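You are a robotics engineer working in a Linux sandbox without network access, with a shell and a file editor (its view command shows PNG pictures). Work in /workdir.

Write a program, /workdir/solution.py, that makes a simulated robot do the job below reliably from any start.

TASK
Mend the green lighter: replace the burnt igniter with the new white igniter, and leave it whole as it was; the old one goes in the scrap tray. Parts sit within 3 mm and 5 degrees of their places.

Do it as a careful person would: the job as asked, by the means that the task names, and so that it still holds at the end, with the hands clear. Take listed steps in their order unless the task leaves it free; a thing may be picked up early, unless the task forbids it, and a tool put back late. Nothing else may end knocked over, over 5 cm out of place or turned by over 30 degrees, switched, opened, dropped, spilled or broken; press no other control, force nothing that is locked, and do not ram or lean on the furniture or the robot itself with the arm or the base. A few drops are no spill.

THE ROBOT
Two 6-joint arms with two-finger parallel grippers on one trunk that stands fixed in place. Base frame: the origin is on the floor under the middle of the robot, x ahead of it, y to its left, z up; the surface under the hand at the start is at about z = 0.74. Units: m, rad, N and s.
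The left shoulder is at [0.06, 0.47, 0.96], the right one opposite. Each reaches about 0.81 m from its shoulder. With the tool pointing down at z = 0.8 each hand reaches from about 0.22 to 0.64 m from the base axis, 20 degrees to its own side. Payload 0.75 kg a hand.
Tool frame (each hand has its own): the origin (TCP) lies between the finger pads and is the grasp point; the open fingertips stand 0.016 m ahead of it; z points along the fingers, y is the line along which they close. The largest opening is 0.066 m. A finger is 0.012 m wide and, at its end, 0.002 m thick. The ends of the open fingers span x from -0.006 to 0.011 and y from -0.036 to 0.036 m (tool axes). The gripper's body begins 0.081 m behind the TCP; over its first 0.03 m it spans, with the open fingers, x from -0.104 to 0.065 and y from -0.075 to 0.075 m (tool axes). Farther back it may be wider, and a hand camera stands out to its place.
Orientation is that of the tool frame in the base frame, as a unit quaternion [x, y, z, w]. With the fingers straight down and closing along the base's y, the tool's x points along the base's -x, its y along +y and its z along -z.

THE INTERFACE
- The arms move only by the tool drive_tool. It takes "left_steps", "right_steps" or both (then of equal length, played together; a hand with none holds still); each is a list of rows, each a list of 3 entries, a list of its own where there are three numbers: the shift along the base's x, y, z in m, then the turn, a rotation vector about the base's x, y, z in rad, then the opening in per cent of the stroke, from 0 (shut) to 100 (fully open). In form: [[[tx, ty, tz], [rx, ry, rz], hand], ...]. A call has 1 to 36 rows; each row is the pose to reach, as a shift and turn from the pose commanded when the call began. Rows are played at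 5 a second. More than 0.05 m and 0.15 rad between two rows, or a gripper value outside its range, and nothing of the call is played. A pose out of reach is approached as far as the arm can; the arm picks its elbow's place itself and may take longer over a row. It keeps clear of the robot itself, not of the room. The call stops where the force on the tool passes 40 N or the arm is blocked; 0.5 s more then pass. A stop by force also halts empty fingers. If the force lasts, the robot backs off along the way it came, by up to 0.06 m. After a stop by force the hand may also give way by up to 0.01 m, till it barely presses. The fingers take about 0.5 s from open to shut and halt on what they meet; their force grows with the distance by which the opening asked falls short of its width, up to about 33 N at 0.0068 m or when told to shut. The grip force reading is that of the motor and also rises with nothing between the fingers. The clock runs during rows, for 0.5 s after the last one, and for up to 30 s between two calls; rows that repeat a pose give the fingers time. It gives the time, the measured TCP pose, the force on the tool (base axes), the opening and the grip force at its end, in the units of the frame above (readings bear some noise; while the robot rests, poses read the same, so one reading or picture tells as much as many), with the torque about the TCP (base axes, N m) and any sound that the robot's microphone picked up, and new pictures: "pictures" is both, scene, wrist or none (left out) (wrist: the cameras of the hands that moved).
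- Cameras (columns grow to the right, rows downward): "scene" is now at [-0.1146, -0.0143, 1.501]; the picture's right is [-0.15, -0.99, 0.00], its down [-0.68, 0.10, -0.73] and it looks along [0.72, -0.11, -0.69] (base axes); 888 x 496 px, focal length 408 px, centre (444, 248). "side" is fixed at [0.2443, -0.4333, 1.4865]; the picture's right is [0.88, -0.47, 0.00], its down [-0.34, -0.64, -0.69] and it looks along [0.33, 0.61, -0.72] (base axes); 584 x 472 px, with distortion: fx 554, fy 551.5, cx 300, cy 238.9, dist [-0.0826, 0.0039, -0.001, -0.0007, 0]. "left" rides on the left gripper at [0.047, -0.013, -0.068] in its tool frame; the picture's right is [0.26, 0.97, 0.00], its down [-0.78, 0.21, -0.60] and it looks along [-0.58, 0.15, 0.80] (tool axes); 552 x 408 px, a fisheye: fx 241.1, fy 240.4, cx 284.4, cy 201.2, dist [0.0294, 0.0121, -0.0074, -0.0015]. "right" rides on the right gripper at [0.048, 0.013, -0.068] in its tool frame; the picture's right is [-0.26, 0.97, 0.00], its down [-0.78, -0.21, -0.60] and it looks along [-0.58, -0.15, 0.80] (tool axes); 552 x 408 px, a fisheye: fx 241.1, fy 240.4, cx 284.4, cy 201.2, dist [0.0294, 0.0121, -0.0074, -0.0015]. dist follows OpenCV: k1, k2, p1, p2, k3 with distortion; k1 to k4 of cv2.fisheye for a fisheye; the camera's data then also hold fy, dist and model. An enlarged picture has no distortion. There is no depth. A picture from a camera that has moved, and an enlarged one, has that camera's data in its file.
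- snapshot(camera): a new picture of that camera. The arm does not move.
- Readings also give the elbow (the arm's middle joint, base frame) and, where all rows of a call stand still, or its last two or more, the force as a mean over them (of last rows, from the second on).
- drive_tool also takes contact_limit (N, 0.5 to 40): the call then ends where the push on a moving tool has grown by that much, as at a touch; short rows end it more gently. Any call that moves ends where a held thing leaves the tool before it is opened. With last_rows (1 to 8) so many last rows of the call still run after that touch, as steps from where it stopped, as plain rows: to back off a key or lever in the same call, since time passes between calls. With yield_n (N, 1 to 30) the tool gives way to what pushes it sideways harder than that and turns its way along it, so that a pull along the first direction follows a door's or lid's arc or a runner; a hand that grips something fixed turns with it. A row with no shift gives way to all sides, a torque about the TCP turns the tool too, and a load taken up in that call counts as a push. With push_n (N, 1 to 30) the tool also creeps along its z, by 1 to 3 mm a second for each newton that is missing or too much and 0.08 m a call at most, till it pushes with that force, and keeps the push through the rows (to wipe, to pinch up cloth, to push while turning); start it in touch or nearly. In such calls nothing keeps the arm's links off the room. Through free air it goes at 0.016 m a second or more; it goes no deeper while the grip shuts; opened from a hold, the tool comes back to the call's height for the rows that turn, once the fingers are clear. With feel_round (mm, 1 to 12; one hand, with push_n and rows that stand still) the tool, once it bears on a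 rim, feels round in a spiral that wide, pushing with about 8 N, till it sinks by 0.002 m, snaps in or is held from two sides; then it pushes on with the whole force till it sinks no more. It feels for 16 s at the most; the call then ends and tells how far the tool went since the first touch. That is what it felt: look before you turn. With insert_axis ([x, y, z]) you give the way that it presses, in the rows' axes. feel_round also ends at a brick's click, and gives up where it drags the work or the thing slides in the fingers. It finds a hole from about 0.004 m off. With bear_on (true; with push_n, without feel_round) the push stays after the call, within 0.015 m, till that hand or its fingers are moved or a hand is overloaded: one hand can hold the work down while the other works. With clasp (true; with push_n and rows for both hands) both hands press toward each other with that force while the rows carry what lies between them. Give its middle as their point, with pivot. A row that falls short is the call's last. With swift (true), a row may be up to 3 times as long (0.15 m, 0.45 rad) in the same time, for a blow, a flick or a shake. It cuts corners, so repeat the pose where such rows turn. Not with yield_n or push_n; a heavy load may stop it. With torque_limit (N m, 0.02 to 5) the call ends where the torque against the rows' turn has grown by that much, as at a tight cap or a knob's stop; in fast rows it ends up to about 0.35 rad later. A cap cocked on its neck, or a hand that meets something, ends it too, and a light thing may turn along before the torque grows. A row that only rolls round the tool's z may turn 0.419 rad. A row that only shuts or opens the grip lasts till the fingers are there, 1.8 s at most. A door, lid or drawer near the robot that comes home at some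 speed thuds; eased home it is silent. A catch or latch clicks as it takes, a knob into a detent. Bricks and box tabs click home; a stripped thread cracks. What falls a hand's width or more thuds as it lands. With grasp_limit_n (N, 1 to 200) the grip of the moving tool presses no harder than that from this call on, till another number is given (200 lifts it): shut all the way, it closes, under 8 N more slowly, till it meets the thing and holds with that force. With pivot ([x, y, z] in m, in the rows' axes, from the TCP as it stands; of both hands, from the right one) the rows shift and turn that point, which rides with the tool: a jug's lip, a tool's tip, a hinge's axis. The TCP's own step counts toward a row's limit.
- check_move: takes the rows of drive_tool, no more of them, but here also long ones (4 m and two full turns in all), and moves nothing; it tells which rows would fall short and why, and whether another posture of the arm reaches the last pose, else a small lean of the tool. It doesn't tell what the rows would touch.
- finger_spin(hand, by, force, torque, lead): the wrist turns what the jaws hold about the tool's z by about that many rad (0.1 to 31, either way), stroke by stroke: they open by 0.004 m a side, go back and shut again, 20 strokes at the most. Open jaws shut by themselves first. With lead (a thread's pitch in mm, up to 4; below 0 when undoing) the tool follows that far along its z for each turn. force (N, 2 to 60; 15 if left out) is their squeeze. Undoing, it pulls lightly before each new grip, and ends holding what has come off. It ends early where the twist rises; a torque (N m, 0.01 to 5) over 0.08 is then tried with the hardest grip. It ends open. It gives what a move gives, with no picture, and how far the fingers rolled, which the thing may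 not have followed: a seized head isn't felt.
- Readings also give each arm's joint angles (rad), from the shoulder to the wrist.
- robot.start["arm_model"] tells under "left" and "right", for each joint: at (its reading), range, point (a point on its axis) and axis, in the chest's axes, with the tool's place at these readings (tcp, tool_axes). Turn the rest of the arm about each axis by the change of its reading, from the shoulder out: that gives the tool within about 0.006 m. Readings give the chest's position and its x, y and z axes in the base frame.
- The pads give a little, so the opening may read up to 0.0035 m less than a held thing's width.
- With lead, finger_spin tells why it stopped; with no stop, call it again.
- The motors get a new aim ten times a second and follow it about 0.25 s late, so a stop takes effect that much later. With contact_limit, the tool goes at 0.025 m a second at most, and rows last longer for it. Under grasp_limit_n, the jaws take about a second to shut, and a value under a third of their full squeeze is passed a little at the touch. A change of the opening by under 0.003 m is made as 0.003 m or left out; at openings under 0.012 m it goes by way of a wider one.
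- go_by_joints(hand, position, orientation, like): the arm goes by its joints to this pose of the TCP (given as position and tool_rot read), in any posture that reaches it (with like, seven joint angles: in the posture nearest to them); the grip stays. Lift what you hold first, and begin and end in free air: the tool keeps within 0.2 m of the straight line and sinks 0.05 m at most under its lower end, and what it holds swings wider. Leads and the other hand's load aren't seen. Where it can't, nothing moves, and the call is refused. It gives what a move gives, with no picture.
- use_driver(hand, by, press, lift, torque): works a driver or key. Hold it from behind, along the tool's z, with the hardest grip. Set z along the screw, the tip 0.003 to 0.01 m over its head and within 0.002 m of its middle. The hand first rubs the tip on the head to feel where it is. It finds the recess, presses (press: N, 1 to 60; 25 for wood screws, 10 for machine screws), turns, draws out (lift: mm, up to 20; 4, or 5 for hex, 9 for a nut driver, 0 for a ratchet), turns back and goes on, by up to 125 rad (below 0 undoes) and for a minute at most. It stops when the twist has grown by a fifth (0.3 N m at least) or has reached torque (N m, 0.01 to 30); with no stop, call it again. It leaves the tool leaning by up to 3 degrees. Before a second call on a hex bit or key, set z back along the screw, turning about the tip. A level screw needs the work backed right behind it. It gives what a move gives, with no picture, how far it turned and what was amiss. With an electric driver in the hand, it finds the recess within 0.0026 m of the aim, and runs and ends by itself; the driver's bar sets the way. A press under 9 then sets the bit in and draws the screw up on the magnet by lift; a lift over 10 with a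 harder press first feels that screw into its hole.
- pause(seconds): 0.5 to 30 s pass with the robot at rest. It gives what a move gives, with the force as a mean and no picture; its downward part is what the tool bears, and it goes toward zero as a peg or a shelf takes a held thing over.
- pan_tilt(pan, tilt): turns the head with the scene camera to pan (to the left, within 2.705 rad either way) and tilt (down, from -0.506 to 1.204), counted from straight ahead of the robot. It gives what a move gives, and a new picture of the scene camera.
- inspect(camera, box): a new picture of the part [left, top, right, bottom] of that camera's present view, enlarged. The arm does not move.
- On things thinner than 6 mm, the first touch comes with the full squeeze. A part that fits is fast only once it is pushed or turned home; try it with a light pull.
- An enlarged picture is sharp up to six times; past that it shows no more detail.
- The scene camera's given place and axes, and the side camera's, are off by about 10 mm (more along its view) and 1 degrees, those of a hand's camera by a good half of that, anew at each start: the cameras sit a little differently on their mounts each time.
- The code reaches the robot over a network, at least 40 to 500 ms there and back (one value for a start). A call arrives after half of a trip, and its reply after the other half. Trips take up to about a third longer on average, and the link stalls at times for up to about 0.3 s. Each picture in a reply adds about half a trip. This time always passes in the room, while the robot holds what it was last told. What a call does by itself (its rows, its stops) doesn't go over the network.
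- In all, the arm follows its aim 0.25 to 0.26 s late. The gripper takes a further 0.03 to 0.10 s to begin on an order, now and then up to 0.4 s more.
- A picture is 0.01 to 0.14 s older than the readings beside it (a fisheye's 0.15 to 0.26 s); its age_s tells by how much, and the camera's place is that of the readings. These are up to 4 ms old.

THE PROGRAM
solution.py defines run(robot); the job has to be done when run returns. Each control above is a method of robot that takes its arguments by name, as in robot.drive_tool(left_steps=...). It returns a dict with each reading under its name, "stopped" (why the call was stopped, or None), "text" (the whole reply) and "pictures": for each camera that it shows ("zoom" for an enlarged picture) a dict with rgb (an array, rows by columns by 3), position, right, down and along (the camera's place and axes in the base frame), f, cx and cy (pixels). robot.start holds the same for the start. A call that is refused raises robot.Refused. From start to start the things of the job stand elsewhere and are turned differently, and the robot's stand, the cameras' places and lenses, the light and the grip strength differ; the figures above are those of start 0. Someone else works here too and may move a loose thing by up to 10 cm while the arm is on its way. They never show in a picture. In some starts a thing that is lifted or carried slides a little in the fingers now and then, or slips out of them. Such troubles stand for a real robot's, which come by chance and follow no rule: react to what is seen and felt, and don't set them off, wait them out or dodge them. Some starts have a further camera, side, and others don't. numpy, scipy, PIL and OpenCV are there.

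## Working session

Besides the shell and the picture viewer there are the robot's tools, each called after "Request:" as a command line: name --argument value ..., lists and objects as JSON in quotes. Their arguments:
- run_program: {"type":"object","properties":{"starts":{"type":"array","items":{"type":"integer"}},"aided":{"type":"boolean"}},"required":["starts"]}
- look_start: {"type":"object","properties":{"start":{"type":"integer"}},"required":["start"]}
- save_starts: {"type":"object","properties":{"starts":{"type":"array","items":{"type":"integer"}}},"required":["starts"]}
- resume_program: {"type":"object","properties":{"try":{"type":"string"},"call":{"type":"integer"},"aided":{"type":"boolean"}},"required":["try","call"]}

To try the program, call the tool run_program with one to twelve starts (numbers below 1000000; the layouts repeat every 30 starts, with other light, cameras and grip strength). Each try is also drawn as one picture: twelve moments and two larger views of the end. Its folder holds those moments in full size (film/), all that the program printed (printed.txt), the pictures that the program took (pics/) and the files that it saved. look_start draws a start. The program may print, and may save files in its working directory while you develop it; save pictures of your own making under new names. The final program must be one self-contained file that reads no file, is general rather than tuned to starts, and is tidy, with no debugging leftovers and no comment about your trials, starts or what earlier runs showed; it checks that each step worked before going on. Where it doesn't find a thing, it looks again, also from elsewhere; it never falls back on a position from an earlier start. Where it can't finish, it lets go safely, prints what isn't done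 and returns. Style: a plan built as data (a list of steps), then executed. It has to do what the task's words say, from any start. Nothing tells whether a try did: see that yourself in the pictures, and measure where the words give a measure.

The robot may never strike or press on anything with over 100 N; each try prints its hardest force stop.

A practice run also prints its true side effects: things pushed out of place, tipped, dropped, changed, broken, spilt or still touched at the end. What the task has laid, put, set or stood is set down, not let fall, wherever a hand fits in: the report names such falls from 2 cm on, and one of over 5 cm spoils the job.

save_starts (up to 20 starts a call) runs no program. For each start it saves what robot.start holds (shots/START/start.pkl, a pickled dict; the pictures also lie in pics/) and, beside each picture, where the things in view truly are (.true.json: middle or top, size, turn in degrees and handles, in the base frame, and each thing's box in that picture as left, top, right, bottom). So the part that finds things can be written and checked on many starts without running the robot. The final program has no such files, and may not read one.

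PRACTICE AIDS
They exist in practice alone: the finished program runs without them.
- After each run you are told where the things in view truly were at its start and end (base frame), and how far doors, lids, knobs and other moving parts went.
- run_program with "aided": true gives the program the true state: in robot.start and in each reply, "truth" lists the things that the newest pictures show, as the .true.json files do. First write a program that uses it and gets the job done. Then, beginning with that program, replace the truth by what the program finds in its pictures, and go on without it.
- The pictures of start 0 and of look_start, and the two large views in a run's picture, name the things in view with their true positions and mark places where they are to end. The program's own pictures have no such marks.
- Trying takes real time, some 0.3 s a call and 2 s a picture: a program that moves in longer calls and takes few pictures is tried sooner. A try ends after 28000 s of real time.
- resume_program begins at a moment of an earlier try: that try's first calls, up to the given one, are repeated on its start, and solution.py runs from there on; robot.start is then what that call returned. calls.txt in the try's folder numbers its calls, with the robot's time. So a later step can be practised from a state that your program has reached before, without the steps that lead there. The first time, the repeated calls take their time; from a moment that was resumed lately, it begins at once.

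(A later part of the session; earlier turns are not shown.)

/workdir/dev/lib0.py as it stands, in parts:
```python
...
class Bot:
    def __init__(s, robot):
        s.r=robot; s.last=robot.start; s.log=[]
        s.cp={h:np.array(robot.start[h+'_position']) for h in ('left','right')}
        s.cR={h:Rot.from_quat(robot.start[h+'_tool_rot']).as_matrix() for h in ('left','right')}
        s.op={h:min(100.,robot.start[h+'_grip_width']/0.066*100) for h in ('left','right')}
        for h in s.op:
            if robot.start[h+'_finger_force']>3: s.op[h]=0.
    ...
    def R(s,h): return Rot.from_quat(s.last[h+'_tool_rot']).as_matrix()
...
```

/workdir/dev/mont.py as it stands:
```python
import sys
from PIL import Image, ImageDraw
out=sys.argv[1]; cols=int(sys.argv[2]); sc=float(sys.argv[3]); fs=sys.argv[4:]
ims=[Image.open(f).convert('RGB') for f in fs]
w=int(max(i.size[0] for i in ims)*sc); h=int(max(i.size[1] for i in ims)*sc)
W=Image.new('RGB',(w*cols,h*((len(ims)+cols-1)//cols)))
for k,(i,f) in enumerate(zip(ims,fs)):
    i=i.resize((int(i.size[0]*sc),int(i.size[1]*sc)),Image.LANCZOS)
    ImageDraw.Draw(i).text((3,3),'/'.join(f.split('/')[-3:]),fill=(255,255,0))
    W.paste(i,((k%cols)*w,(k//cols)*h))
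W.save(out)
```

Request:
run_program --starts '[0]' --aided true

```text
start 0: the program ran to its end; ended at 48 s after 47 calls; force stops 0; side effects: none; picture: runs/006_start0/film.png
truly, at the start (base frame, m): white igniter middle [0.485, 0.285, 0.757], turned -90.0 degrees; red trigger middle [0.574, 0.172, 0.764], turned -90.0 degrees; green case cover middle [0.572, 0.202, 0.771], turned -90.0 degrees; nose collar middle [0.565, 0.116, 0.764], turned 88.0 degrees; scrap tray top [0.485, -0.135, 0.755], turned -90.0 degrees; scrap tray middle [0.485, -0.135, 0.762], turned -90.0 degrees; green lighter middle [0.572, 0.146, 0.76], turned -90.0 degrees; gas lighter board middle [0.555, 0.12, 0.745], turned -90.0 degrees
truly, at the end (base frame, m): white igniter middle [0.485, 0.285, 0.757], turned -90.0 degrees; red trigger middle [0.574, 0.172, 0.764], turned -90.0 degrees; green case cover middle [0.572, 0.202, 0.771], turned -90.0 degrees; nose collar middle [0.565, 0.116, 0.764], turned 88.0 degrees; scrap tray top [0.485, -0.135, 0.755], turned -90.0 degrees; green lighter middle [0.572, 0.146, 0.76], turned -90.0 degrees; gas lighter board middle [0.555, 0.12, 0.745], turned -90.0 degrees; gas lighter leaflet middle [0.807, 0.122, 0.873], turned -88.0 degrees; scrap tray middle [0.485, -0.135, 0.762], turned -90.0 degrees
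.0]
rz [ 2  3 -6  1 -3  1] [-2.8  1.  -4.8] [-11.4, 4.3, 0.7] [0.01, -0.08, 0.01]
rz [ 2  3 -6  1 -3  1] [-2.6  1.  -4.8] [-13.1, 5.4, 1.7] [0.02, -0.14, 0.0]
rz [ 2  3 -8  1 -3  1] [-2.5  0.9 -4.7] [-12.2, 4.4, 1.2] [0.0, -0.14, -0.01]
rz [ 2  3 -8  1 -3  1] [-2.4  0.8 -4.7] [-12.1, 3.0, 0.6] [-0.01, -0.13, 0.02]
rz [ 2  3 -8  1 -3  1] [-2.3  0.7 -4.7] [-10.9, 3.8, 0.2] [-0.01, -0.12, 0.01]
rz [  2   3 -10   1  -3   1] [-2.5  0.8 -4.6] [-9.8, 4.1, 0.2] [-0.02, -0.1, 0.0]
rz- [  2   5 -10   1  -3   1] [-2.5  0.7 -4.6] [-9.4, 4.5, 0.2] [0.05, -0.11, 0.02]
rz- [  2   5 -10   1  -3   1] [-2.4  0.7 -4.6] [-9.1, 3.2, 1.2] [-0.01, -0.11, 0.02]
rz- [  2   5 -10   3  -3  -6] [-2.4  0.3 -4.5] [-7.5, 1.9, 0.9] [0.05, -0.15, 0.07]
rz- [  2   5 -11   3  -1  -6] [-2.4  0.3 -4.5] [-7.6, 3.3, 2.0] [0.06, -0.11, 0.04]
rz- [  2   8 -18   5  13 -12] [-3.6 -0.2 -5. ] [-15.1, 4.5, 0.4] [0.01, -0.2, 0.08]
rz- [  2  12 -25   1  18 -13] [-2.9  0.5 -4.8] [-15.1, 5.3, 0.2] [-0.1, -0.16, 0.1]
rz- [  2  14 -27   1  20 -18] [-2.9  0.3 -4.8] [-14.6, 4.8, -0.1] [-0.01, -0.23, 0.07]
rz- [  2  15 -29   3  22 -25] [-3.1  0.  -4.9] [-15.2, 5.0, 0.7] [0.05, -0.17, 0.09]
ry [  2  15 -29   3  24 -25] [-2.9  0.  -4.8] [-13.9, 4.5, 1.1] [0.01, -0.21, 0.06]
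ry [  2  15 -31   3  24 -25] [-2.8  0.  -4.7] [-13.7, 4.3, 1.0] [0.07, -0.2, 0.04]
ry [  2  15 -31   3  24 -25] [-2.6  0.  -4.7] [-12.2, 3.8, 1.0] [0.03, -0.19, 0.08]
ry [  2  15 -32   3  24 -25] [-2.5  0.  -4.6] [-11.4, 3.5, 1.0] [0.03, -0.12, 0.09]
ry [  2  17 -34   5  32 -25] [-3.6 -0.3 -4.8] [-15.0, 4.4, -0.7] [0.0, -0.2, 0.01]
ry [  2  17 -34   5  32 -25] [-3.4 -0.3 -4.7] [-13.4, 5.1, 0.2] [0.01, -0.21, 0.05]
ry [  2  17 -36   5  32 -25] [-3.3 -0.4 -4.6] [-13.3, 4.5, 0.3] [0.02, -0.19, 0.05]
ry [  2  24 -45   7  45 -25] [-3.8 -0.6 -5.1] [-15.1, 4.7, 1.2] [0.03, -0.19, 0.05]
ry- [  2  24 -46   7  45 -25] [-3.6 -0.6 -5. ] [-12.8, 4.8, 0.5] [0.04, -0.22, 0.01]
ry- [  0  24 -48   7  45 -25] [-3.3 -0.7 -4.9] [-12.8, 3.8, -0.6] [0.04, -0.15, 0.03]
ry- [  0  26 -48   7  45 -25] [-3.1 -0.7 -4.8] [-12.5, 3.5, -0.5] [0.02, -0.18, 0.05]
ry- [  0  26 -46   5  32 -22] [-1.5 -0.7 -5.6] [-3.8, 0.7, 1.6] [0.02, -0.22, 0.07]
ry- [  0  26 -46   5  32 -22] [-1.5 -0.7 -5.7] [-3.9, 0.9, 1.1] [0.03, -0.16, 0.08]
ry- [  0  26 -46   5  32 -22] [-1.6 -0.6 -5.8] [-2.2, 0.5, 1.1] [0.0, -0.15, 0.08]
ry- [  0  26 -41   1  25 -22] [-1.2  0.5 -7.5] [7.8, -2.2, 1.2] [0.02, 0.21, -0.05]
ry- [  0  26 -41   1  25 -22] [-1.4  0.5 -7.8] [6.5, -2.2, 1.9] [0.03, 0.17, -0.05]
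```

```bash
cd /workdir; cat runs/006_start0/printed.txt | head -22
```

```text
zero [ 0  0  3  1 -1 -1] [-4.2  2.6 -5.4] [-12.6, 5.4, 2.0] [0.1, 0.15, -0.1]
zero [ 0  0  1  1 -1 -1] [-4.   2.4 -5.3] [-12.8, 4.9, 0.7] [0.08, 0.15, -0.1]
zero [ 0  0  1  1 -3 -1] [-3.9  2.3 -5.3] [-10.9, 5.0, 1.1] [0.09, 0.14, -0.1]
zero [ 0  0 -1  1 -3 -1] [-3.9  2.1 -5. ] [-10.1, 3.8, 1.5] [0.07, 0.1, -0.1]
zero [ 0  0 -1  1 -3 -1] [-3.8  1.9 -5. ] [-8.8, 4.5, 1.3] [0.1, 0.12, -0.07]
zero [ 0  0 -1  1 -3 -1] [-3.7  1.8 -5. ] [-8.6, 3.1, 1.6] [0.09, 0.1, -0.08]
x.1 [ 0  0 -1  1 -3 -1] [-3.6  1.7 -5. ] [-9.7, 3.7, 0.7] [0.05, 0.11, -0.09]
x.1 [ 2  1 -3  1 -3 -1] [-3.5  1.6 -5. ] [-10.0, 3.9, 2.5] [0.05, 0.08, -0.09]
x.1 [ 2  1 -3  1 -3 -1] [-3.4  1.7 -4.9] [-8.9, 3.1, 1.3] [0.06, 0.07, -0.06]
x.1 [ 2  1 -3  1 -3 -1] [-3.4  1.6 -4.9] [-8.6, 3.1, 1.2] [0.1, 0.1, -0.08]
x.1 [ 2  1 -4  1 -3  1] [-3.3  1.5 -4.9] [-11.7, 3.2, 1.1] [0.04, -0.01, -0.09]
x.1 [ 2  1 -4  1 -3  1] [-3.2  1.4 -4.8] [-11.2, 3.6, 1.0] [0.04, 0.0, -0.05]
rz [ 2  1 -4  1 -3  1] [-3.1  1.3 -4.8] [-11.8, 4.5, 1.4] [0.04, 0.02, -0.03]
rz [ 2  3 -6  1 -3  1] [-3.   1.2 -4.7] [-12.5, 4.3, 1.1] [0.04, -0.08, 0.0]
rz [ 2  3 -6  1 -3  1] [-2.8  1.  -4.8] [-11.4, 4.3, 0.7] [0.01, -0.08, 0.01]
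rz [ 2  3 -6  1 -3  1] [-2.6  1.  -4.8] [-13.1, 5.4, 1.7] [0.02, -0.14, 0.0]
rz [ 2  3 -8  1 -3  1] [-2.5  0.9 -4.7] [-12.2, 4.4, 1.2] [0.0, -0.14, -0.01]
rz [ 2  3 -8  1 -3  1] [-2.4  0.8 -4.7] [-12.1, 3.0, 0.6] [-0.01, -0.13, 0.02]
rz [ 2  3 -8  1 -3  1] [-2.3  0.7 -4.7] [-10.9, 3.8, 0.2] [-0.01, -0.12, 0.01]
rz [  2   3 -10   1  -3   1] [-2.5  0.8 -4.6] [-9.8, 4.1, 0.2] [-0.02, -0.1, 0.0]
rz- [  2   5 -10   1  -3   1] [-2.5  0.7 -4.6] [-9.4, 4.5, 0.2] [0.05, -0.11, 0.02]
rz- [  2   5 -10   1  -3   1] [-2.4  0.7 -4.6] [-9.1, 3.2, 1.2] [-0.01, -0.11, 0.02]
```

```bash
cd /workdir; D=runs/005_start0/pics; python3 dev/mont.py /tmp/m.png 4 0.9 $(ls $D/*zoom.png) $(ls $D/*left.png | tail -8); ls $D/*left.png | tr '\n' ' '; cat $(ls $D/*zoom.json | head -1)
```

```text
runs/005_start0/pics/000_left.png runs/005_start0/pics/009_left.png runs/005_start0/pics/011_left.png runs/005_start0/pics/013_left.png runs/005_start0/pics/016_left.png runs/005_start0/pics/024_left.png runs/005_start0/pics/030_left.png runs/005_start0/pics/036_left.png runs/005_start0/pics/042_left.png runs/005_start0/pics/047_left.png runs/005_start0/pics/053_left.png runs/005_start0/pics/059_left.png runs/005_start0/pics/065_left.png {"position": [0.5319, 0.0352, 0.9627], "right": [-0.8357, -0.5274, 0.153], "down": [-0.5266, 0.8487, 0.0495], "along": [-0.1559, -0.0392, -0.987], "f": 488.0, "cx": 287.6, "cy": 315.4, "age_s": 0.158}
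```

View /tmp/m.png

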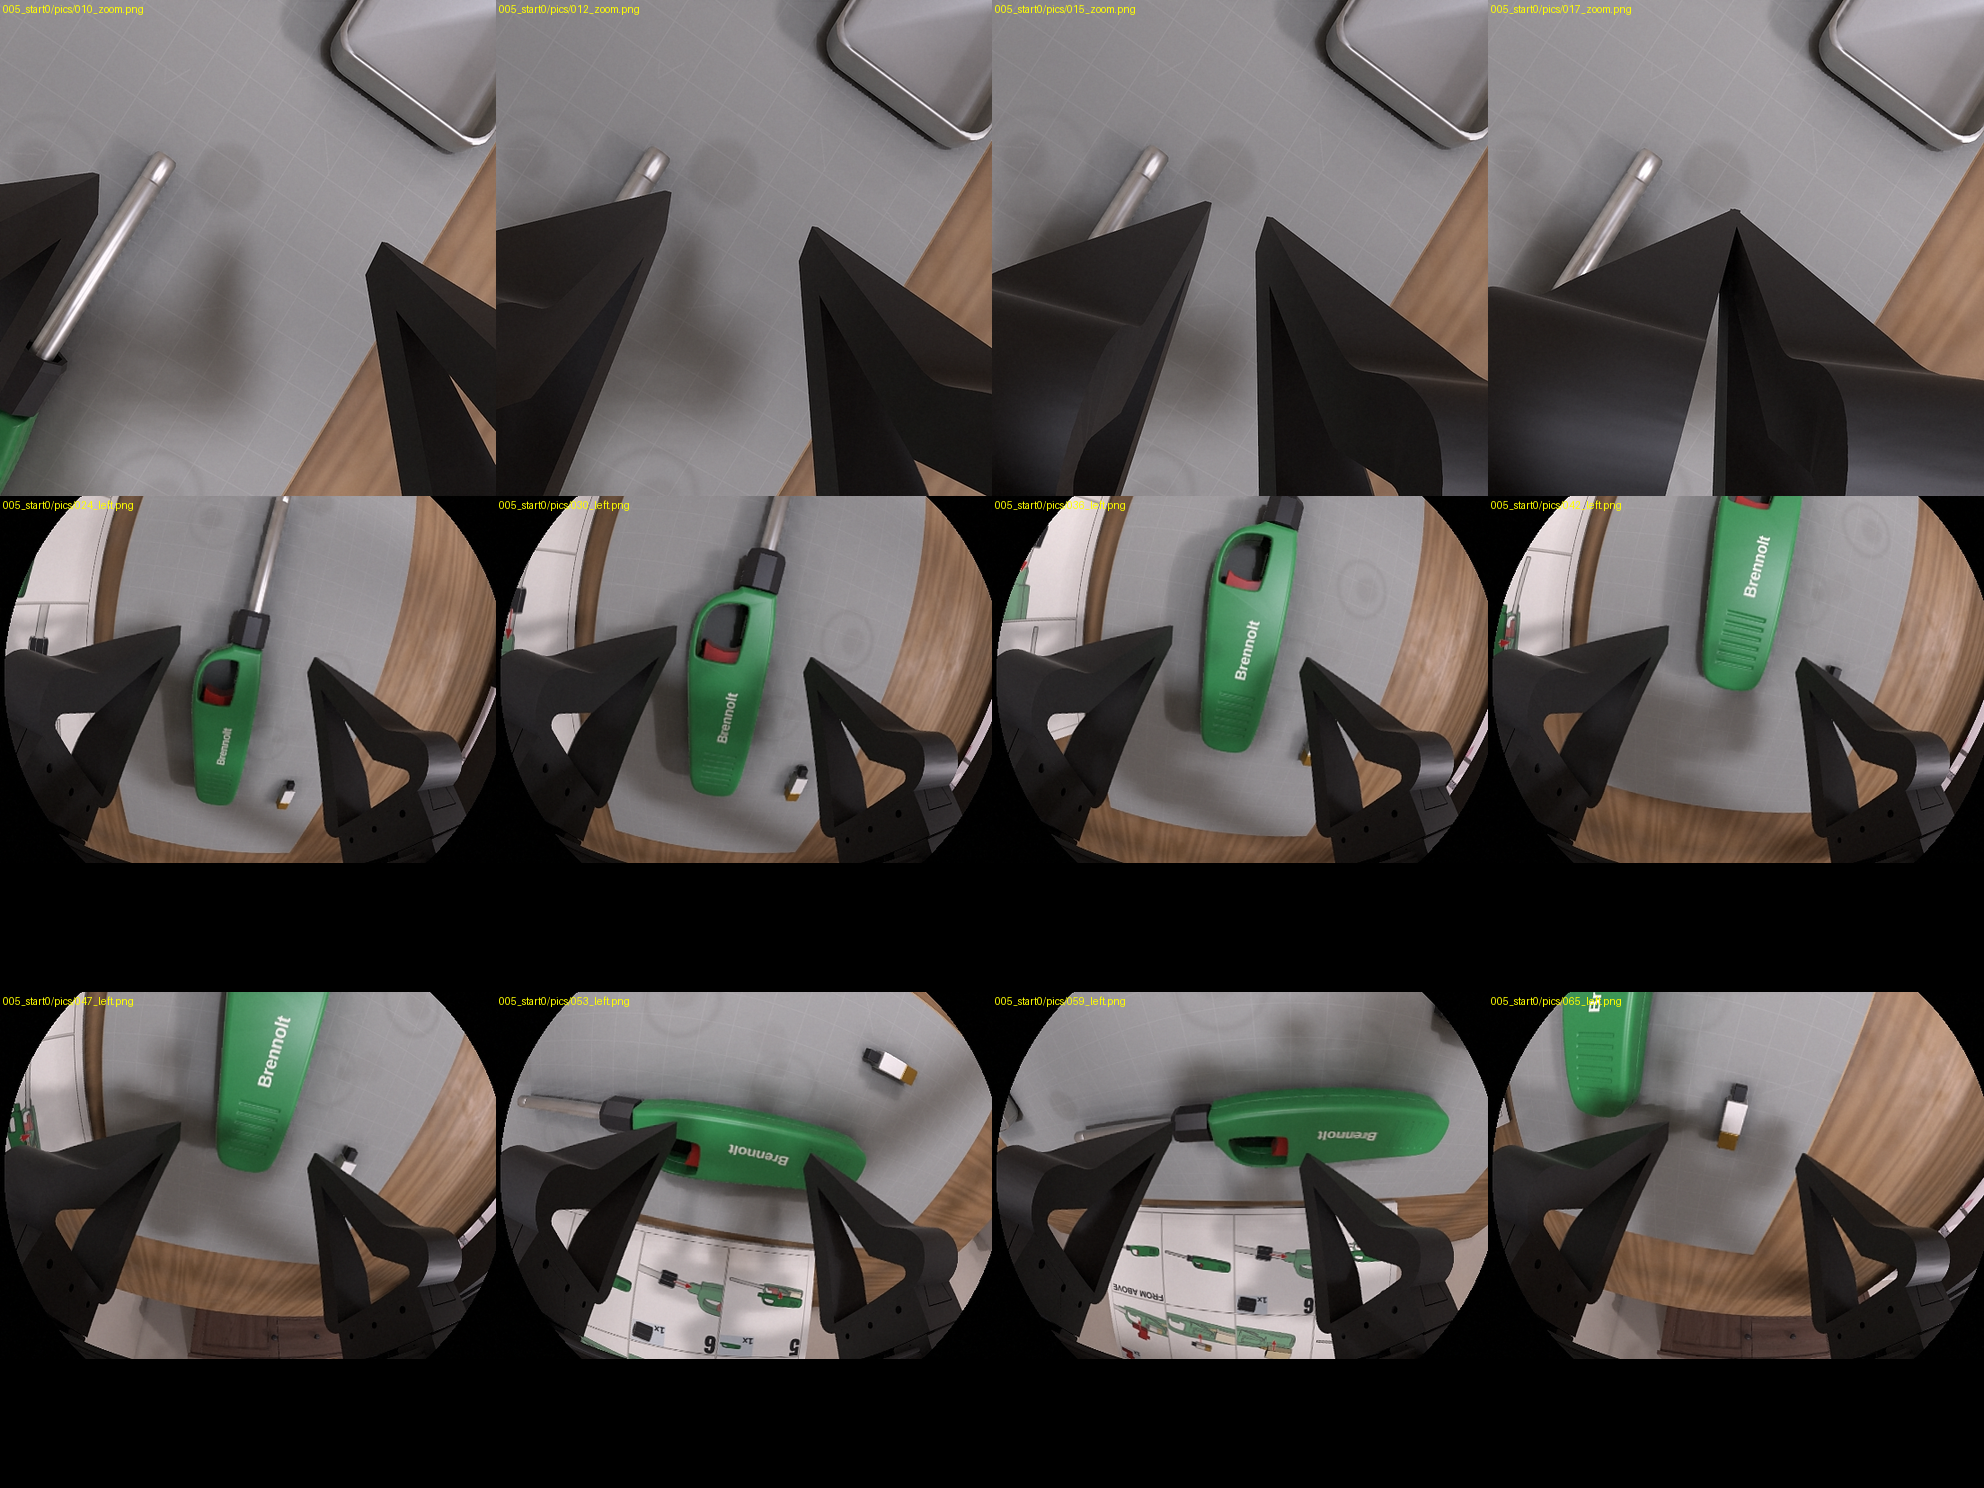

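```bash
cd /workdir; cat > dev/vis.py <<'EOF'
import numpy as np, cv2, json
from scipy.spatial.transform import Rotation as Rot
from scipy.ndimage import map_coordinates, gaussian_filter
np.set_printoptions(precision=4, suppress=True, linewidth=160)
def rv(v): return Rot.from_rotvec(v).as_matrix()
def logr(R): return Rot.from_matrix(R).as_rotvec()
class Pic:
    def __init__(s,d):
        if isinstance(d,str):
            f=d; d=json.load(open(f.replace('.png','.json'))); d['rgb']=cv2.imread(f)[:,:,::-1]; s.name=f
        s.d=d; s.rgb=np.asarray(d['rgb'],np.float32); s.t=np.array(d['position'],float)
        s.R=Rot.from_matrix(np.stack([d['right'],d['down'],d['along']],1)).as_matrix()
        s.t0,s.R0=s.t.copy(),s.R.copy()
        s.f=np.array([d['f'],d.get('fy',d['f'])]); s.c=np.array([d['cx'],d['cy']])-0.5; s.model=d.get('model'); s.k=d.get('dist')
    def pc(s,X):
        if s.model=='fisheye':
            r=np.hypot(X[...,0],X[...,1])+1e-12; th=np.arctan2(r,X[...,2]); k=s.k; t2=th*th
            return X[...,:2]*(th*(1+t2*(k[0]+t2*(k[1]+t2*(k[2]+t2*k[3]))))/r)[...,None]*s.f+s.c
        u=X[...,:2]/X[...,2:]
        if s.model=='radial':
            r2=(u*u).sum(-1,keepdims=True); u=u*(1+s.k[0]*r2+s.k[1]*r2*r2)
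        return u*s.f+s.c
    def proj(s,X): return s.pc((np.asarray(X)-s.t)@s.R)
    def rayc(s,uv):
        u=(np.asarray(uv,float)-s.c)/s.f
        if s.model=='fisheye':
            r=np.linalg.norm(u,axis=-1)+1e-12; th=r.copy(); k=s.k
            for i in range(8): t2=th*th; th=r/(1+t2*(k[0]+t2*(k[1]+t2*(k[2]+t2*k[3]))))
            return np.concatenate([u*(np.sin(th)/r)[...,None],np.cos(th)[...,None]],-1)
        v=np.concatenate([u,np.ones(u.shape[:-1]+(1,))],-1); return v/np.linalg.norm(v,axis=-1,keepdims=True)
    def onz(s,uv,z):
        d=s.rayc(uv)@s.R.T; return s.t+d*((z-s.t[2])/d[...,2])[...,None]
    def top(s,x0,x1,y0,y1,z,res,img=None):
        """rows: x falling, cols: y falling (as the robot sees it)"""
        X,Y=np.meshgrid(np.arange(x1,x0,-res),np.arange(y1,y0,-res),indexing='ij')
        uv=s.proj(np.stack([X,Y,np.full_like(X,z)],-1)).astype(np.float32)
        return cv2.remap(s.rgb if img is None else img,uv[...,0],uv[...,1],cv2.INTER_CUBIC)
def samp(img,uv): return map_coordinates(img,[uv[...,1],uv[...,0]],order=1,mode='nearest')
def search(img,uv,n,r,ridge=False):
    """offset along n of the strongest fall of img"""
    t=np.arange(-r-1,r+1.01,0.5); tg=np.stack([-n[:,1],n[:,0]],1)
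    P=sum(samp(img,uv[:,None]+t[None,:,None]*n[:,None]+a*tg[:,None]) for a in (-1,0,1))/3
    G=(P[:,:-4]-P[:,4:]) if not ridge else (P[:,2:-2]-0.5*(P[:,:-4]+P[:,4:]))
    t=t[2:-2]; k=np.clip(G.argmax(1),1,len(t)-2); i=np.arange(len(uv)); a,b,c=G[i,k-1],G[i,k],G[i,k+1]
    return t[k]+0.5*np.clip(0.5*(a-c)/np.minimum(a-2*b+c,-1e-9),-1,1),b
def seg(a,b,step):
    a,b=np.array(a,float),np.array(b,float); n=max(2,int(np.linalg.norm(b-a)/step)); t=(np.arange(n)+0.5)/n
    return a+t[:,None]*(b-a),np.tile((b-a)/np.linalg.norm(b-a),(n,1))
def inside(p,uv,m=4):
    h,w=p.rgb.shape[:2]; ok=(uv[:,0]>m)&(uv[:,0]<w-m)&(uv[:,1]>m)&(uv[:,1]<h-m)
    if p.model=='fisheye': ok&=np.linalg.norm(uv-p.c,axis=1)<262
    return ok
def fitcam(p,sets,radii,prior=(0.02,0.1)):
    """sets: (X,T,img,minstrength,ridge,mask)"""
    for r in radii:
        A=[];y=[]
        for X,T,img,ms,ridge,mask,rmax in sets:
            if r>rmax: continue
            uv=p.proj(X); ok=inside(p,uv)&(((X-p.t)@p.R)[:,2]>0.02)
            if mask is not None: ok&=samp(mask,uv)>0.99
            X,T,uv=X[ok],T[ok],uv[ok]
            if not len(X): continue
            d=p.proj(X+1e-4*T)-uv; d/=np.linalg.norm(d,axis=1)[:,None]; n=np.stack([-d[:,1],d[:,0]],1)
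            o,st=search(img,uv,n,r,ridge); ok=st>ms
            Jx=np.stack([((p.proj(X+1e-5*e)-uv)*n).sum(1)/1e-5 for e in np.eye(3)],1)
            A.append(np.c_[-Jx,-np.cross(X-p.t,Jx)][ok]); y.append(o[ok])
        A=np.vstack(A);y=np.concatenate(y); x=np.zeros(6); W=np.diag([1/prior[0]]*3+[1/prior[1]]*3)**2; x0=np.r_[p.t-p.t0,logr(p.R@p.R0.T)]
        for sc in (r,r/2,r/4,max(r/8,0.4),max(r/8,0.4)):
            w=1/(1+((A@x-y)/sc)**2)**2; x=np.linalg.solve(A.T@(A*w[:,None])+W,A.T@(w*y)-W@x0)
        p.t=p.t+x[:3]; p.R=rv(x[3:])@p.R
    return len(y),np.median(np.abs(A@x-y))
def boardfit(p,grid=True,radii=(20,14,10,6,4,3,2,2,1.5,1.5)):
    c=[(0.425,-0.2),(0.685,-0.2),(0.685,0.44),(0.425,0.44)]
    S=[seg(c[i]+(0.751,),c[(i+1)%4]+(0.751,),0.003) for i in range(4)]
    X=np.vstack([s[0] for s in S]);T=np.vstack([s[1] for s in S])
    g=cv2.GaussianBlur(p.rgb,(0,0),0.7); lum=g.sum(2)
    wood=(g[...,0]-g[...,2])/(lum+30); bright=cv2.erode((lum>170).astype(np.float32),np.ones((5,5)))
    sets=[(X,T,-wood,0.02,False,None,99)]
    if grid:
        S=[seg((x,-0.19,0.751),(x,0.43,0.751),0.002) for x in np.arange(0.445,0.68,0.02)]+[seg((0.43,y,0.751),(0.68,y,0.751),0.002) for y in np.arange(-0.18,0.43,0.02)]
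        m=cv2.erode(((lum>200)&(np.ptp(g,axis=2)/lum<0.045)).astype(np.float32),np.ones((7,7)))
        sets.append((np.vstack([s[0] for s in S]),np.vstack([s[1] for s in S]),np.log(lum+1),0.002,True,m,3))
    return fitcam(p,sets,radii)
EOF
cat > /tmp/a.py <<'EOF'
import sys,glob; sys.path.insert(0,'/workdir/dev')
from vis import *
out=[]
for f in sorted(glob.glob('runs/005_start0/pics/*left.png'))[-8:]:
    p=Pic(f); r=boardfit(p,False); print(f[-12:],r,(p.t-p.t0)*1e3,np.degrees(logr(p.R@p.R0.T)))
    im=p.top(0.41,0.70,0.0,0.46,0.751,0.0005); g=im.sum(2); g=np.clip(128+(g-cv2.GaussianBlur(g,(0,0),6))*8,0,255)
    g=cv2.cvtColor(g.astype(np.uint8),cv2.COLOR_GRAY2BGR)
    for x in np.arange(0.425,0.69,0.02):
        for y in np.arange(0.0,0.45,0.02): cv2.circle(g,(int(round((0.46-y)/0.0005)),int(round((0.70-x)/0.0005))),1,(0,0,255),-1)
    out.append(g)
cv2.imwrite('/tmp/m.png',np.vstack([np.hstack(out[1:3]),np.hstack(out[6:8])]))
EOF
python3 /tmp/a.py
```

```text
024_left.png (298, np.float64(0.07180111738129052)) [-3.0073 -6.1421 10.2925] [-0.1078 -0.5362 -0.1506]
030_left.png (253, np.float64(0.05771611322511627)) [-2.8469 -5.4287 10.0163] [-0.1062 -0.4833 -0.1579]
036_left.png (227, np.float64(0.0807942057158601)) [-3.1211 -4.6841 10.2445] [-0.099  -0.4456 -0.1363]
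042_left.png (192, np.float64(0.05742456341036717)) [-3.2915 -4.9167 10.5813] [-0.0142 -0.5062 -0.1139]
047_left.png (177, np.float64(0.04791295147091663)) [-2.5849 -6.3766  8.9183] [-0.1942 -0.3651 -0.2169]
053_left.png (125, np.float64(0.04962270817488225)) [0.9024 2.1058 4.8921] [0.5288 0.5004 0.4118]
059_left.png (148, np.float64(0.09919156913761351)) [-21.8358  -2.7009  16.8954] [-0.7156  0.3172 -1.7922]
065_left.png (158, np.float64(0.10626365077600586)) [-4.6183 -7.1361  8.5673] [-0.0214 -0.4161 -0.4104]
```

View /tmp/m.png

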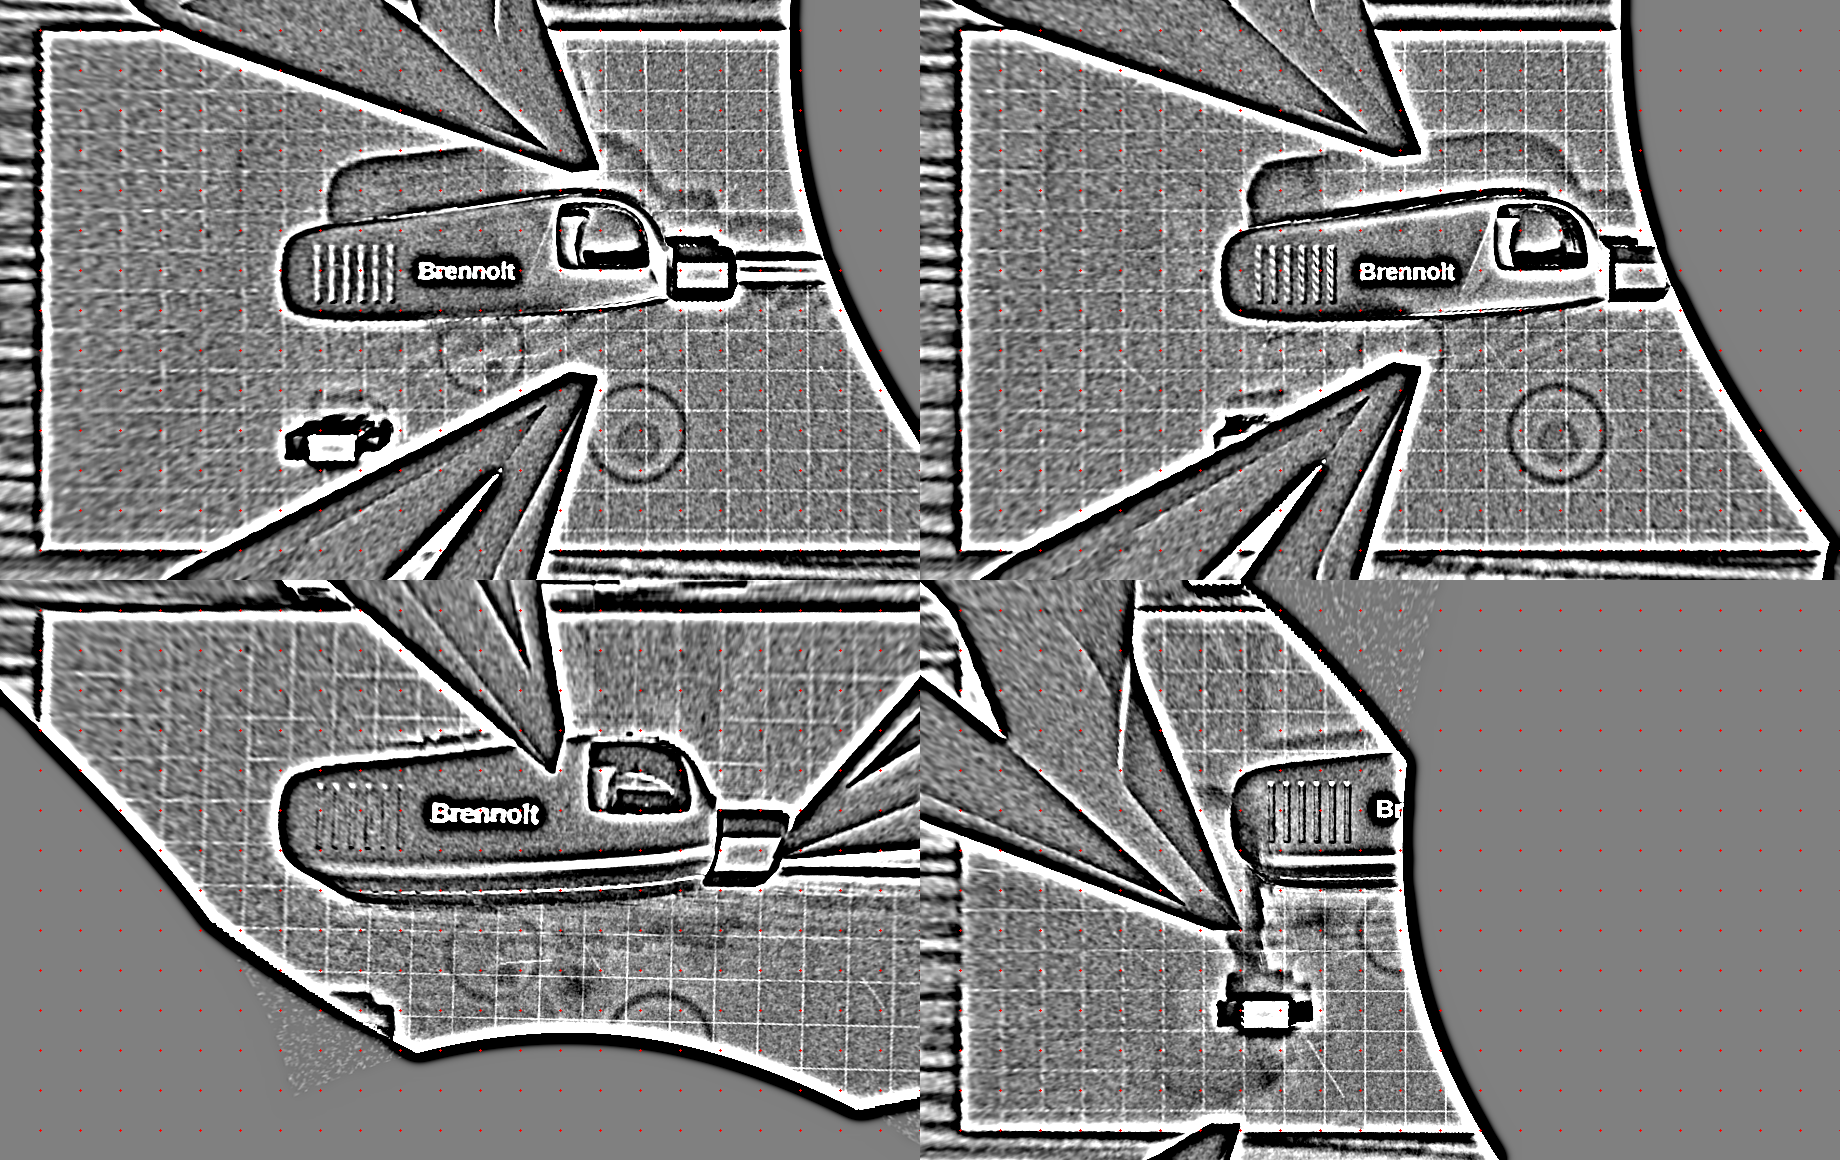

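```bash
cd /workdir; cat > /tmp/f.py <<'EOF'
import sys,glob,pickle; sys.path.insert(0,'/workdir/dev')
from vis import *
from scipy.optimize import least_squares
MOUNT={'left':([0.047,-0.013,-0.068],),'right':([0.048,0.013,-0.068],)}
def toolcam(p,r,h):
    R=Rot.from_quat(r[h+'_tool_rot']).as_matrix(); return R.T@(p.t0-r[h+'_position']),R.T@p.R0
M={}
for h in ('left','right'):
    T=[];Rs=[]
    for s in range(20):
        st=pickle.load(open(f'shots/{s}/start.pkl','rb')); t,R=toolcam(Pic(st['pictures'][h]),st,h); T.append(t);Rs.append(R)
    M[h]=(np.mean(T,0),Rot.from_matrix(Rs).mean().as_matrix()); print(h,M[h][0],np.std(T,0),repr(logr(M[h][1])))
def segs(m,w,s):
    xb,xc,zb,zc,yb,t,a1,b1,a3,b3,a2=m; L=0.04
    B=np.array([xb,yb,zb]);C=np.array([xc,yb,zc]);A=B+[0,t,0]
    S=np.array([[A+[a1*L,b1*L,-L],A],[A,B],[B,C],[C,C+[a3*L,b3*L,-L]]]); S[...,1]=s*(S[...,1]+w/2); return S
def contour(p,c,rad,k=4):
    g=p.rgb.sum(2); x0,y0=int(c[0]-rad),int(c[1]-rad); x0=max(x0,0);y0=max(y0,0); roi=g[y0:int(c[1]+rad),x0:int(c[0]+rad)]
    big=cv2.resize(roi,None,fx=k,fy=k,interpolation=cv2.INTER_CUBIC)
    lo,hi=np.percentile(roi,5),np.percentile(roi,70); m=(big<(lo+hi)/2).astype(np.uint8)
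    C=max(cv2.findContours(m,cv2.RETR_EXTERNAL,cv2.CHAIN_APPROX_NONE)[0],key=cv2.contourArea)[:,0]
    C=(C+0.5)/k-0.5+[x0,y0]; return C[np.linalg.norm(C-c,axis=1)<rad-3][::3]
def dist(p,S,t,R,C):
    P=[p.pc((a+np.linspace(0,1,7)[:,None]*(b-a)-t)@R) for a,b in S]
    a=np.vstack([q[:-1] for q in P]);b=np.vstack([q[1:] for q in P]); d=b-a
    u=np.clip(((C[:,None]-a)*d).sum(2)/(d*d).sum(1),0,1); return np.linalg.norm(C[:,None]-a-u[...,None]*d,axis=2).min(1)
if __name__=='__main__':
    fs=sorted(glob.glob('runs/005_start0/pics/*zoom.png')); P=[Pic(f) for f in fs[:3]]; W=[0.0659,0.033,0.013]
    f0=Pic('runs/005_start0/pics/009_left.png'); Rz=f0.R0.T@P[0].R0; print('zoom rot',logr(Rz))
    tips=[[(110,193),(425,270)],[(192,213),(352,252)],[(240,225),(308,242)]]
    def near(p,c,s):
        g=p.rgb.sum(2); big=cv2.resize(g,None,fx=2,fy=2,interpolation=cv2.INTER_CUBIC); m=(big<215).astype(np.uint8)
        Cs=[(C[:,0]+0.5)/2-0.5 for C in cv2.findContours(m,cv2.RETR_EXTERNAL,cv2.CHAIN_APPROX_NONE)[0] if len(C)>600]
        C=min(Cs,key=lambda C:np.linalg.norm(C-c,axis=1).min()); return C[(np.linalg.norm(C-c,axis=1)<105)&(C[:,0]>3)&(C[:,0]<548)][::3]
    Cs=[[near(p,c,s) for c,s in zip(t,(-1,1))] for p,t in zip(P,tips)]
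    m0=np.array([0.006,-0.006,0.016,0.016,0,0.002,0.2,0.4,-0.2,0.03,0])
    def res(x):
        t=M['left'][0]+x[11:14];R=rv(x[14:17])@M['left'][1]@Rz
        r=[dist(p,segs(x[:11],w,s),t,R,C) for p,w,CC in zip(P,W,Cs) for C,s in zip(CC,(-1,1))]
        return np.concatenate(r+[x[14:17]/0.005,[(x[0]+x[1])/1e-4,(x[2]-0.016)/1e-4,(x[3]-x[2])/1e-4,x[10]]])
    x=np.r_[m0,np.zeros(6)]
    for fsc in (20,5,1): x=least_squares(res,x,loss='cauchy',f_scale=fsc,x_scale=[.001]*6+[.05]*5+[.001]*3+[.01]*3).x
    print(np.round(x,5).tolist(),np.median(res(x)))
    out=[]
    for p,w in zip(P,W):
        im=np.ascontiguousarray(np.clip(p.rgb[:,:,::-1]*1.5,0,255).astype(np.uint8)); t=M['left'][0]+x[11:14];R=rv(x[14:17])@M['left'][1]@Rz
        for s in (-1,1):
            for S in segs(x[:11],w,s): cv2.polylines(im,[(p.pc((S-t)@R)*16).astype(np.int32)],False,(0,0,255),1,cv2.LINE_AA,4)
        out.append(im[150:450])
    cv2.imwrite('/tmp/m.png',np.hstack(out))
EOF
python3 /tmp/f.py
```

```text
left [ 0.0475 -0.0126 -0.0676] [0.0002 0.0002 0.0001] array([-0.5434, -0.4182,  1.264 ])
right [ 0.0476  0.0126 -0.0674] [0.0002 0.0002 0.0001] array([-0.4478, -0.5826,  1.7592])
zoom rot [-0. -0. -0.]
[0.00499, -0.00499, 0.016, 0.01598, -1e-05, 0.00156, 0.2005, 0.45085, -0.32843, 0.0902, -0.0, 0.00253, 0.00391, -0.00639, 0.00662, 0.00046, 0.00373] 0.16877516302233364
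```

View /tmp/m.png

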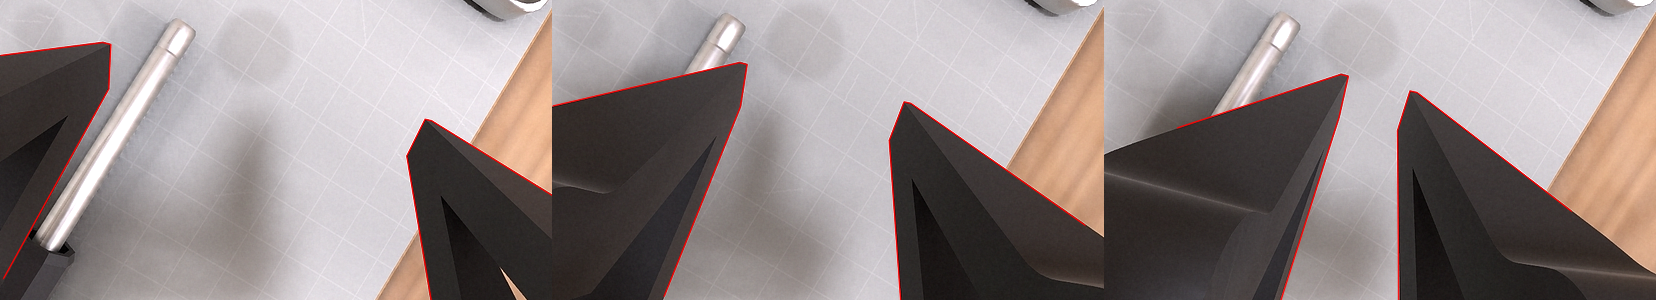

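```bash
cd /workdir; cat >> dev/vis.py <<'EOF'
MOUNT={'left':(np.array([0.0475,-0.0126,-0.0676]),rv([-0.5434,-0.4182,1.264])),'right':(np.array([0.0476,0.0126,-0.0675]),rv([-0.4478,-0.5826,1.7592]))}
FX=0.0
def finger_edges(w,L=0.03):
    X=[];T=[]
    for s in (-1,1):
        A=np.array([FX+0.005,0.00156,0.016]);B=np.array([FX+0.005,0,0.016]);C=np.array([FX-0.005,0,0.016])
        for a,b in ((A+np.array([0.2,0.451,-1])*L,A),(B,C),(C,C+np.array([-0.328,0.09,-1])*L)):
            a=(a+[0,w/2,0])*[1,s,1]; b=(b+[0,w/2,0])*[1,s,1]
            x,t=seg(a,b,0.0012); X.append(x[1:-1]);T.append(t[1:-1]*s)
    return np.vstack(X),np.vstack(T)
def calib(p,h,w):
    X,T=finger_edges(w); t,R=MOUNT[h]; q=Pic(p.d); q.t=q.t0=t.copy(); q.R=q.R0=R.copy()
    g=np.log(cv2.GaussianBlur(p.rgb.sum(2),(0,0),1.2)+60)
    uv=q.proj(X); d=q.proj(X+1e-4*T)-uv; d/=np.linalg.norm(d,axis=1)[:,None]; n=np.stack([-d[:,1],d[:,0]],1)
    a=np.arange(-0.014,0.0141,0.001); O=np.stack(np.meshgrid(a,a,a[::2]),-1).reshape(-1,3)@R.T
    U=q.proj(X[None,::3]-O[:,None]); sc=np.clip(samp(g,U-2*n[::3])-samp(g,U+2*n[::3]),-0.4,0.4).mean(1)
    q.t=t+O[sc.argmax()]
    g=cv2.GaussianBlur(p.rgb.sum(2),(0,0),0.6)
    r=fitcam(q,[(X,T,g,20,False,None,99)],(4,3,2,2),prior=(0.05,0.05))
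    return q.t,q.R,sc.max(),r
EOF
cat > /tmp/a.py <<'EOF'
import sys,glob,pickle; sys.path.insert(0,'/workdir/dev')
from vis import *
for h in ('left','right'):
    O=[]
    for s in range(20):
        st=pickle.load(open(f'shots/{s}/start.pkl','rb')); t,R,sc,r=calib(Pic(st['pictures'][h]),h,0.0659)
        O.append(np.r_[(t-MOUNT[h][0])*1e3,np.degrees(logr(R@MOUNT[h][1].T)),sc,r[0],r[1]])
    O=np.array(O); print(np.round(O[:5],2)); print(h,np.round(O.mean(0),2),np.round(O.std(0),2),np.round(O.min(0),2),np.round(O.max(0),2))
for n,w in (('009',.0659),('011',.033),('013',.013),('024',.0659),('036',.0659),('047',.0659)):
    t,R,sc,r=calib(Pic(f'runs/005_start0/pics/{n}_left.png'),'left',w); print(np.round(np.r_[(t-MOUNT['left'][0])*1e3,np.degrees(logr(R@MOUNT['left'][1].T)),sc,r[0],r[1]],2))
EOF
python3 /tmp/a.py
```

```text
[[-23.45   1.17  -3.09  -0.06   4.07  -0.23   0.09  65.     0.16]
 [-24.79   0.25   2.12  -0.43   3.38  -0.68   0.08  66.     0.17]
 [-23.46  -3.05   3.33   0.03   5.24  -1.18   0.08  54.     0.13]
 [ -1.63 -12.18   8.6   -0.8   -0.68   1.81   0.07  29.     0.97]
 [-22.51  -4.12  -1.82  -0.53   2.68  -0.98   0.09  56.     0.11]]
left [-5.47 -2.69  1.42  0.01  1.69 -0.19  0.08 44.3   0.93] [16.48  6.99  7.41  0.56  2.53  0.69  0.01 13.42  0.55] [-26.39 -15.81 -22.4   -0.88  -1.68  -1.18   0.06  27.     0.11] [20.45 13.91 15.66  0.99  8.79  1.81  0.12 66.    1.63]
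[[  3.47  16.18  15.14  -1.62  -0.58   1.35   0.08  37.     0.97]
 [-16.29  -4.5    1.7   -0.39  -0.62   0.2    0.06  45.     1.14]
 [-19.51   8.47  -4.94  -0.48   6.82  -0.27   0.09  51.     0.36]
 [ -8.43  13.49   5.87   0.6    0.52  -0.23   0.07  37.     1.26]
 [  0.86  -0.66 -21.46  -0.22  -0.58   1.16   0.09  42.     1.09]]
right [-6.28  3.8  -4.83 -0.16  2.45  0.14  0.08 42.2   0.99] [11.1   8.79 12.45  0.53  4.26  0.51  0.01 12.04  0.45] [-20.47 -11.09 -31.33  -1.62  -1.12  -0.48   0.06  25.     0.11] [17.97 16.18 15.14  0.6  12.52  1.35  0.09 64.    1.7 ]
[15.85  3.09  2.27  1.73  0.87 -0.83  0.08 37.    0.75]
[-17.47   6.39   1.49   0.74  -0.01  -0.28   0.05  18.     0.98]
[ -3.76 -12.53  -5.19  -2.36   0.43   0.89   0.1   30.     1.16]
[  0.73 -12.59   2.     0.26   0.11  -0.01   0.08  31.     0.8 ]
[  2.18 -12.04   4.    -0.43   0.08   0.79   0.07  25.     1.11]
[  4.15 -15.4   -1.84  -0.04   0.36   0.37   0.07  24.     0.94]
```

```bash
cd /workdir; sed -i 's/T.append(t\[1:-1\]\*s)/T.append(-t[1:-1]*s)/' dev/vis.py; python3 /tmp/a.py
```

```text
[[  2.65   3.69  -6.6    0.19  -0.01   0.17   0.4  110.     0.08]
 [ -6.25   1.09   3.04  -0.11  -0.64   0.37   0.4  110.     0.09]
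 [ -1.15  -1.41   0.21  -0.07  -0.44   0.51   0.4  110.     0.07]
 [ -0.1    1.37   2.97   0.5   -0.99  -0.24   0.4  110.     0.08]
 [  2.2    1.14  -3.39   0.3   -0.41  -0.3    0.4  110.     0.07]]
left [ -2.92   0.34  -0.02   0.08  -0.34  -0.05   0.4  110.     0.08] [4.55 3.29 5.08 0.27 0.33 0.27 0.   0.   0.01] [-11.48  -6.35  -8.62  -0.44  -0.99  -0.47   0.4  110.     0.06] [  4.63   5.     9.15   0.5    0.22   0.51   0.4  110.     0.11]
[[ -5.62   3.51  -9.94  -0.24  -1.27  -0.03   0.4  110.     0.08]
 [ -1.68  -2.06   5.99  -0.1    0.01   0.44   0.4  110.     0.07]
 [ -5.89  -1.31   0.88   0.22  -0.38   0.24   0.4  110.     0.09]
 [ -2.83   0.22  -1.61  -0.18  -0.11  -0.2    0.4  110.     0.09]
 [  2.57   2.42  -2.93  -0.17  -0.28  -0.36   0.4  110.     0.05]]
right [ -2.33  -0.39  -0.83  -0.11  -0.33   0.09   0.4  109.95   0.07] [4.12 2.87 5.82 0.27 0.31 0.26 0.   0.22 0.01] [ -9.67  -6.1  -10.57  -0.51  -1.27  -0.44   0.4  109.     0.05] [  6.44   5.06   8.24   0.46   0.01   0.58   0.4  110.     0.09]
[  2.64   3.83  -6.61   0.26   0.01   0.2    0.4  110.     0.07]
[  2.64   3.63  -6.77   0.21   0.05   0.1    0.4  110.     0.06]
[  2.53   3.81  -6.83   0.33   0.13   0.07   0.4  110.     0.1 ]
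[  2.78   3.37  -6.9    0.09  -0.     0.08   0.4  110.     0.06]
[  2.8    3.41  -6.9    0.1   -0.01   0.09   0.4  110.     0.05]
[  2.78   3.33  -6.9    0.08  -0.01   0.06   0.38 110.     0.07]
```

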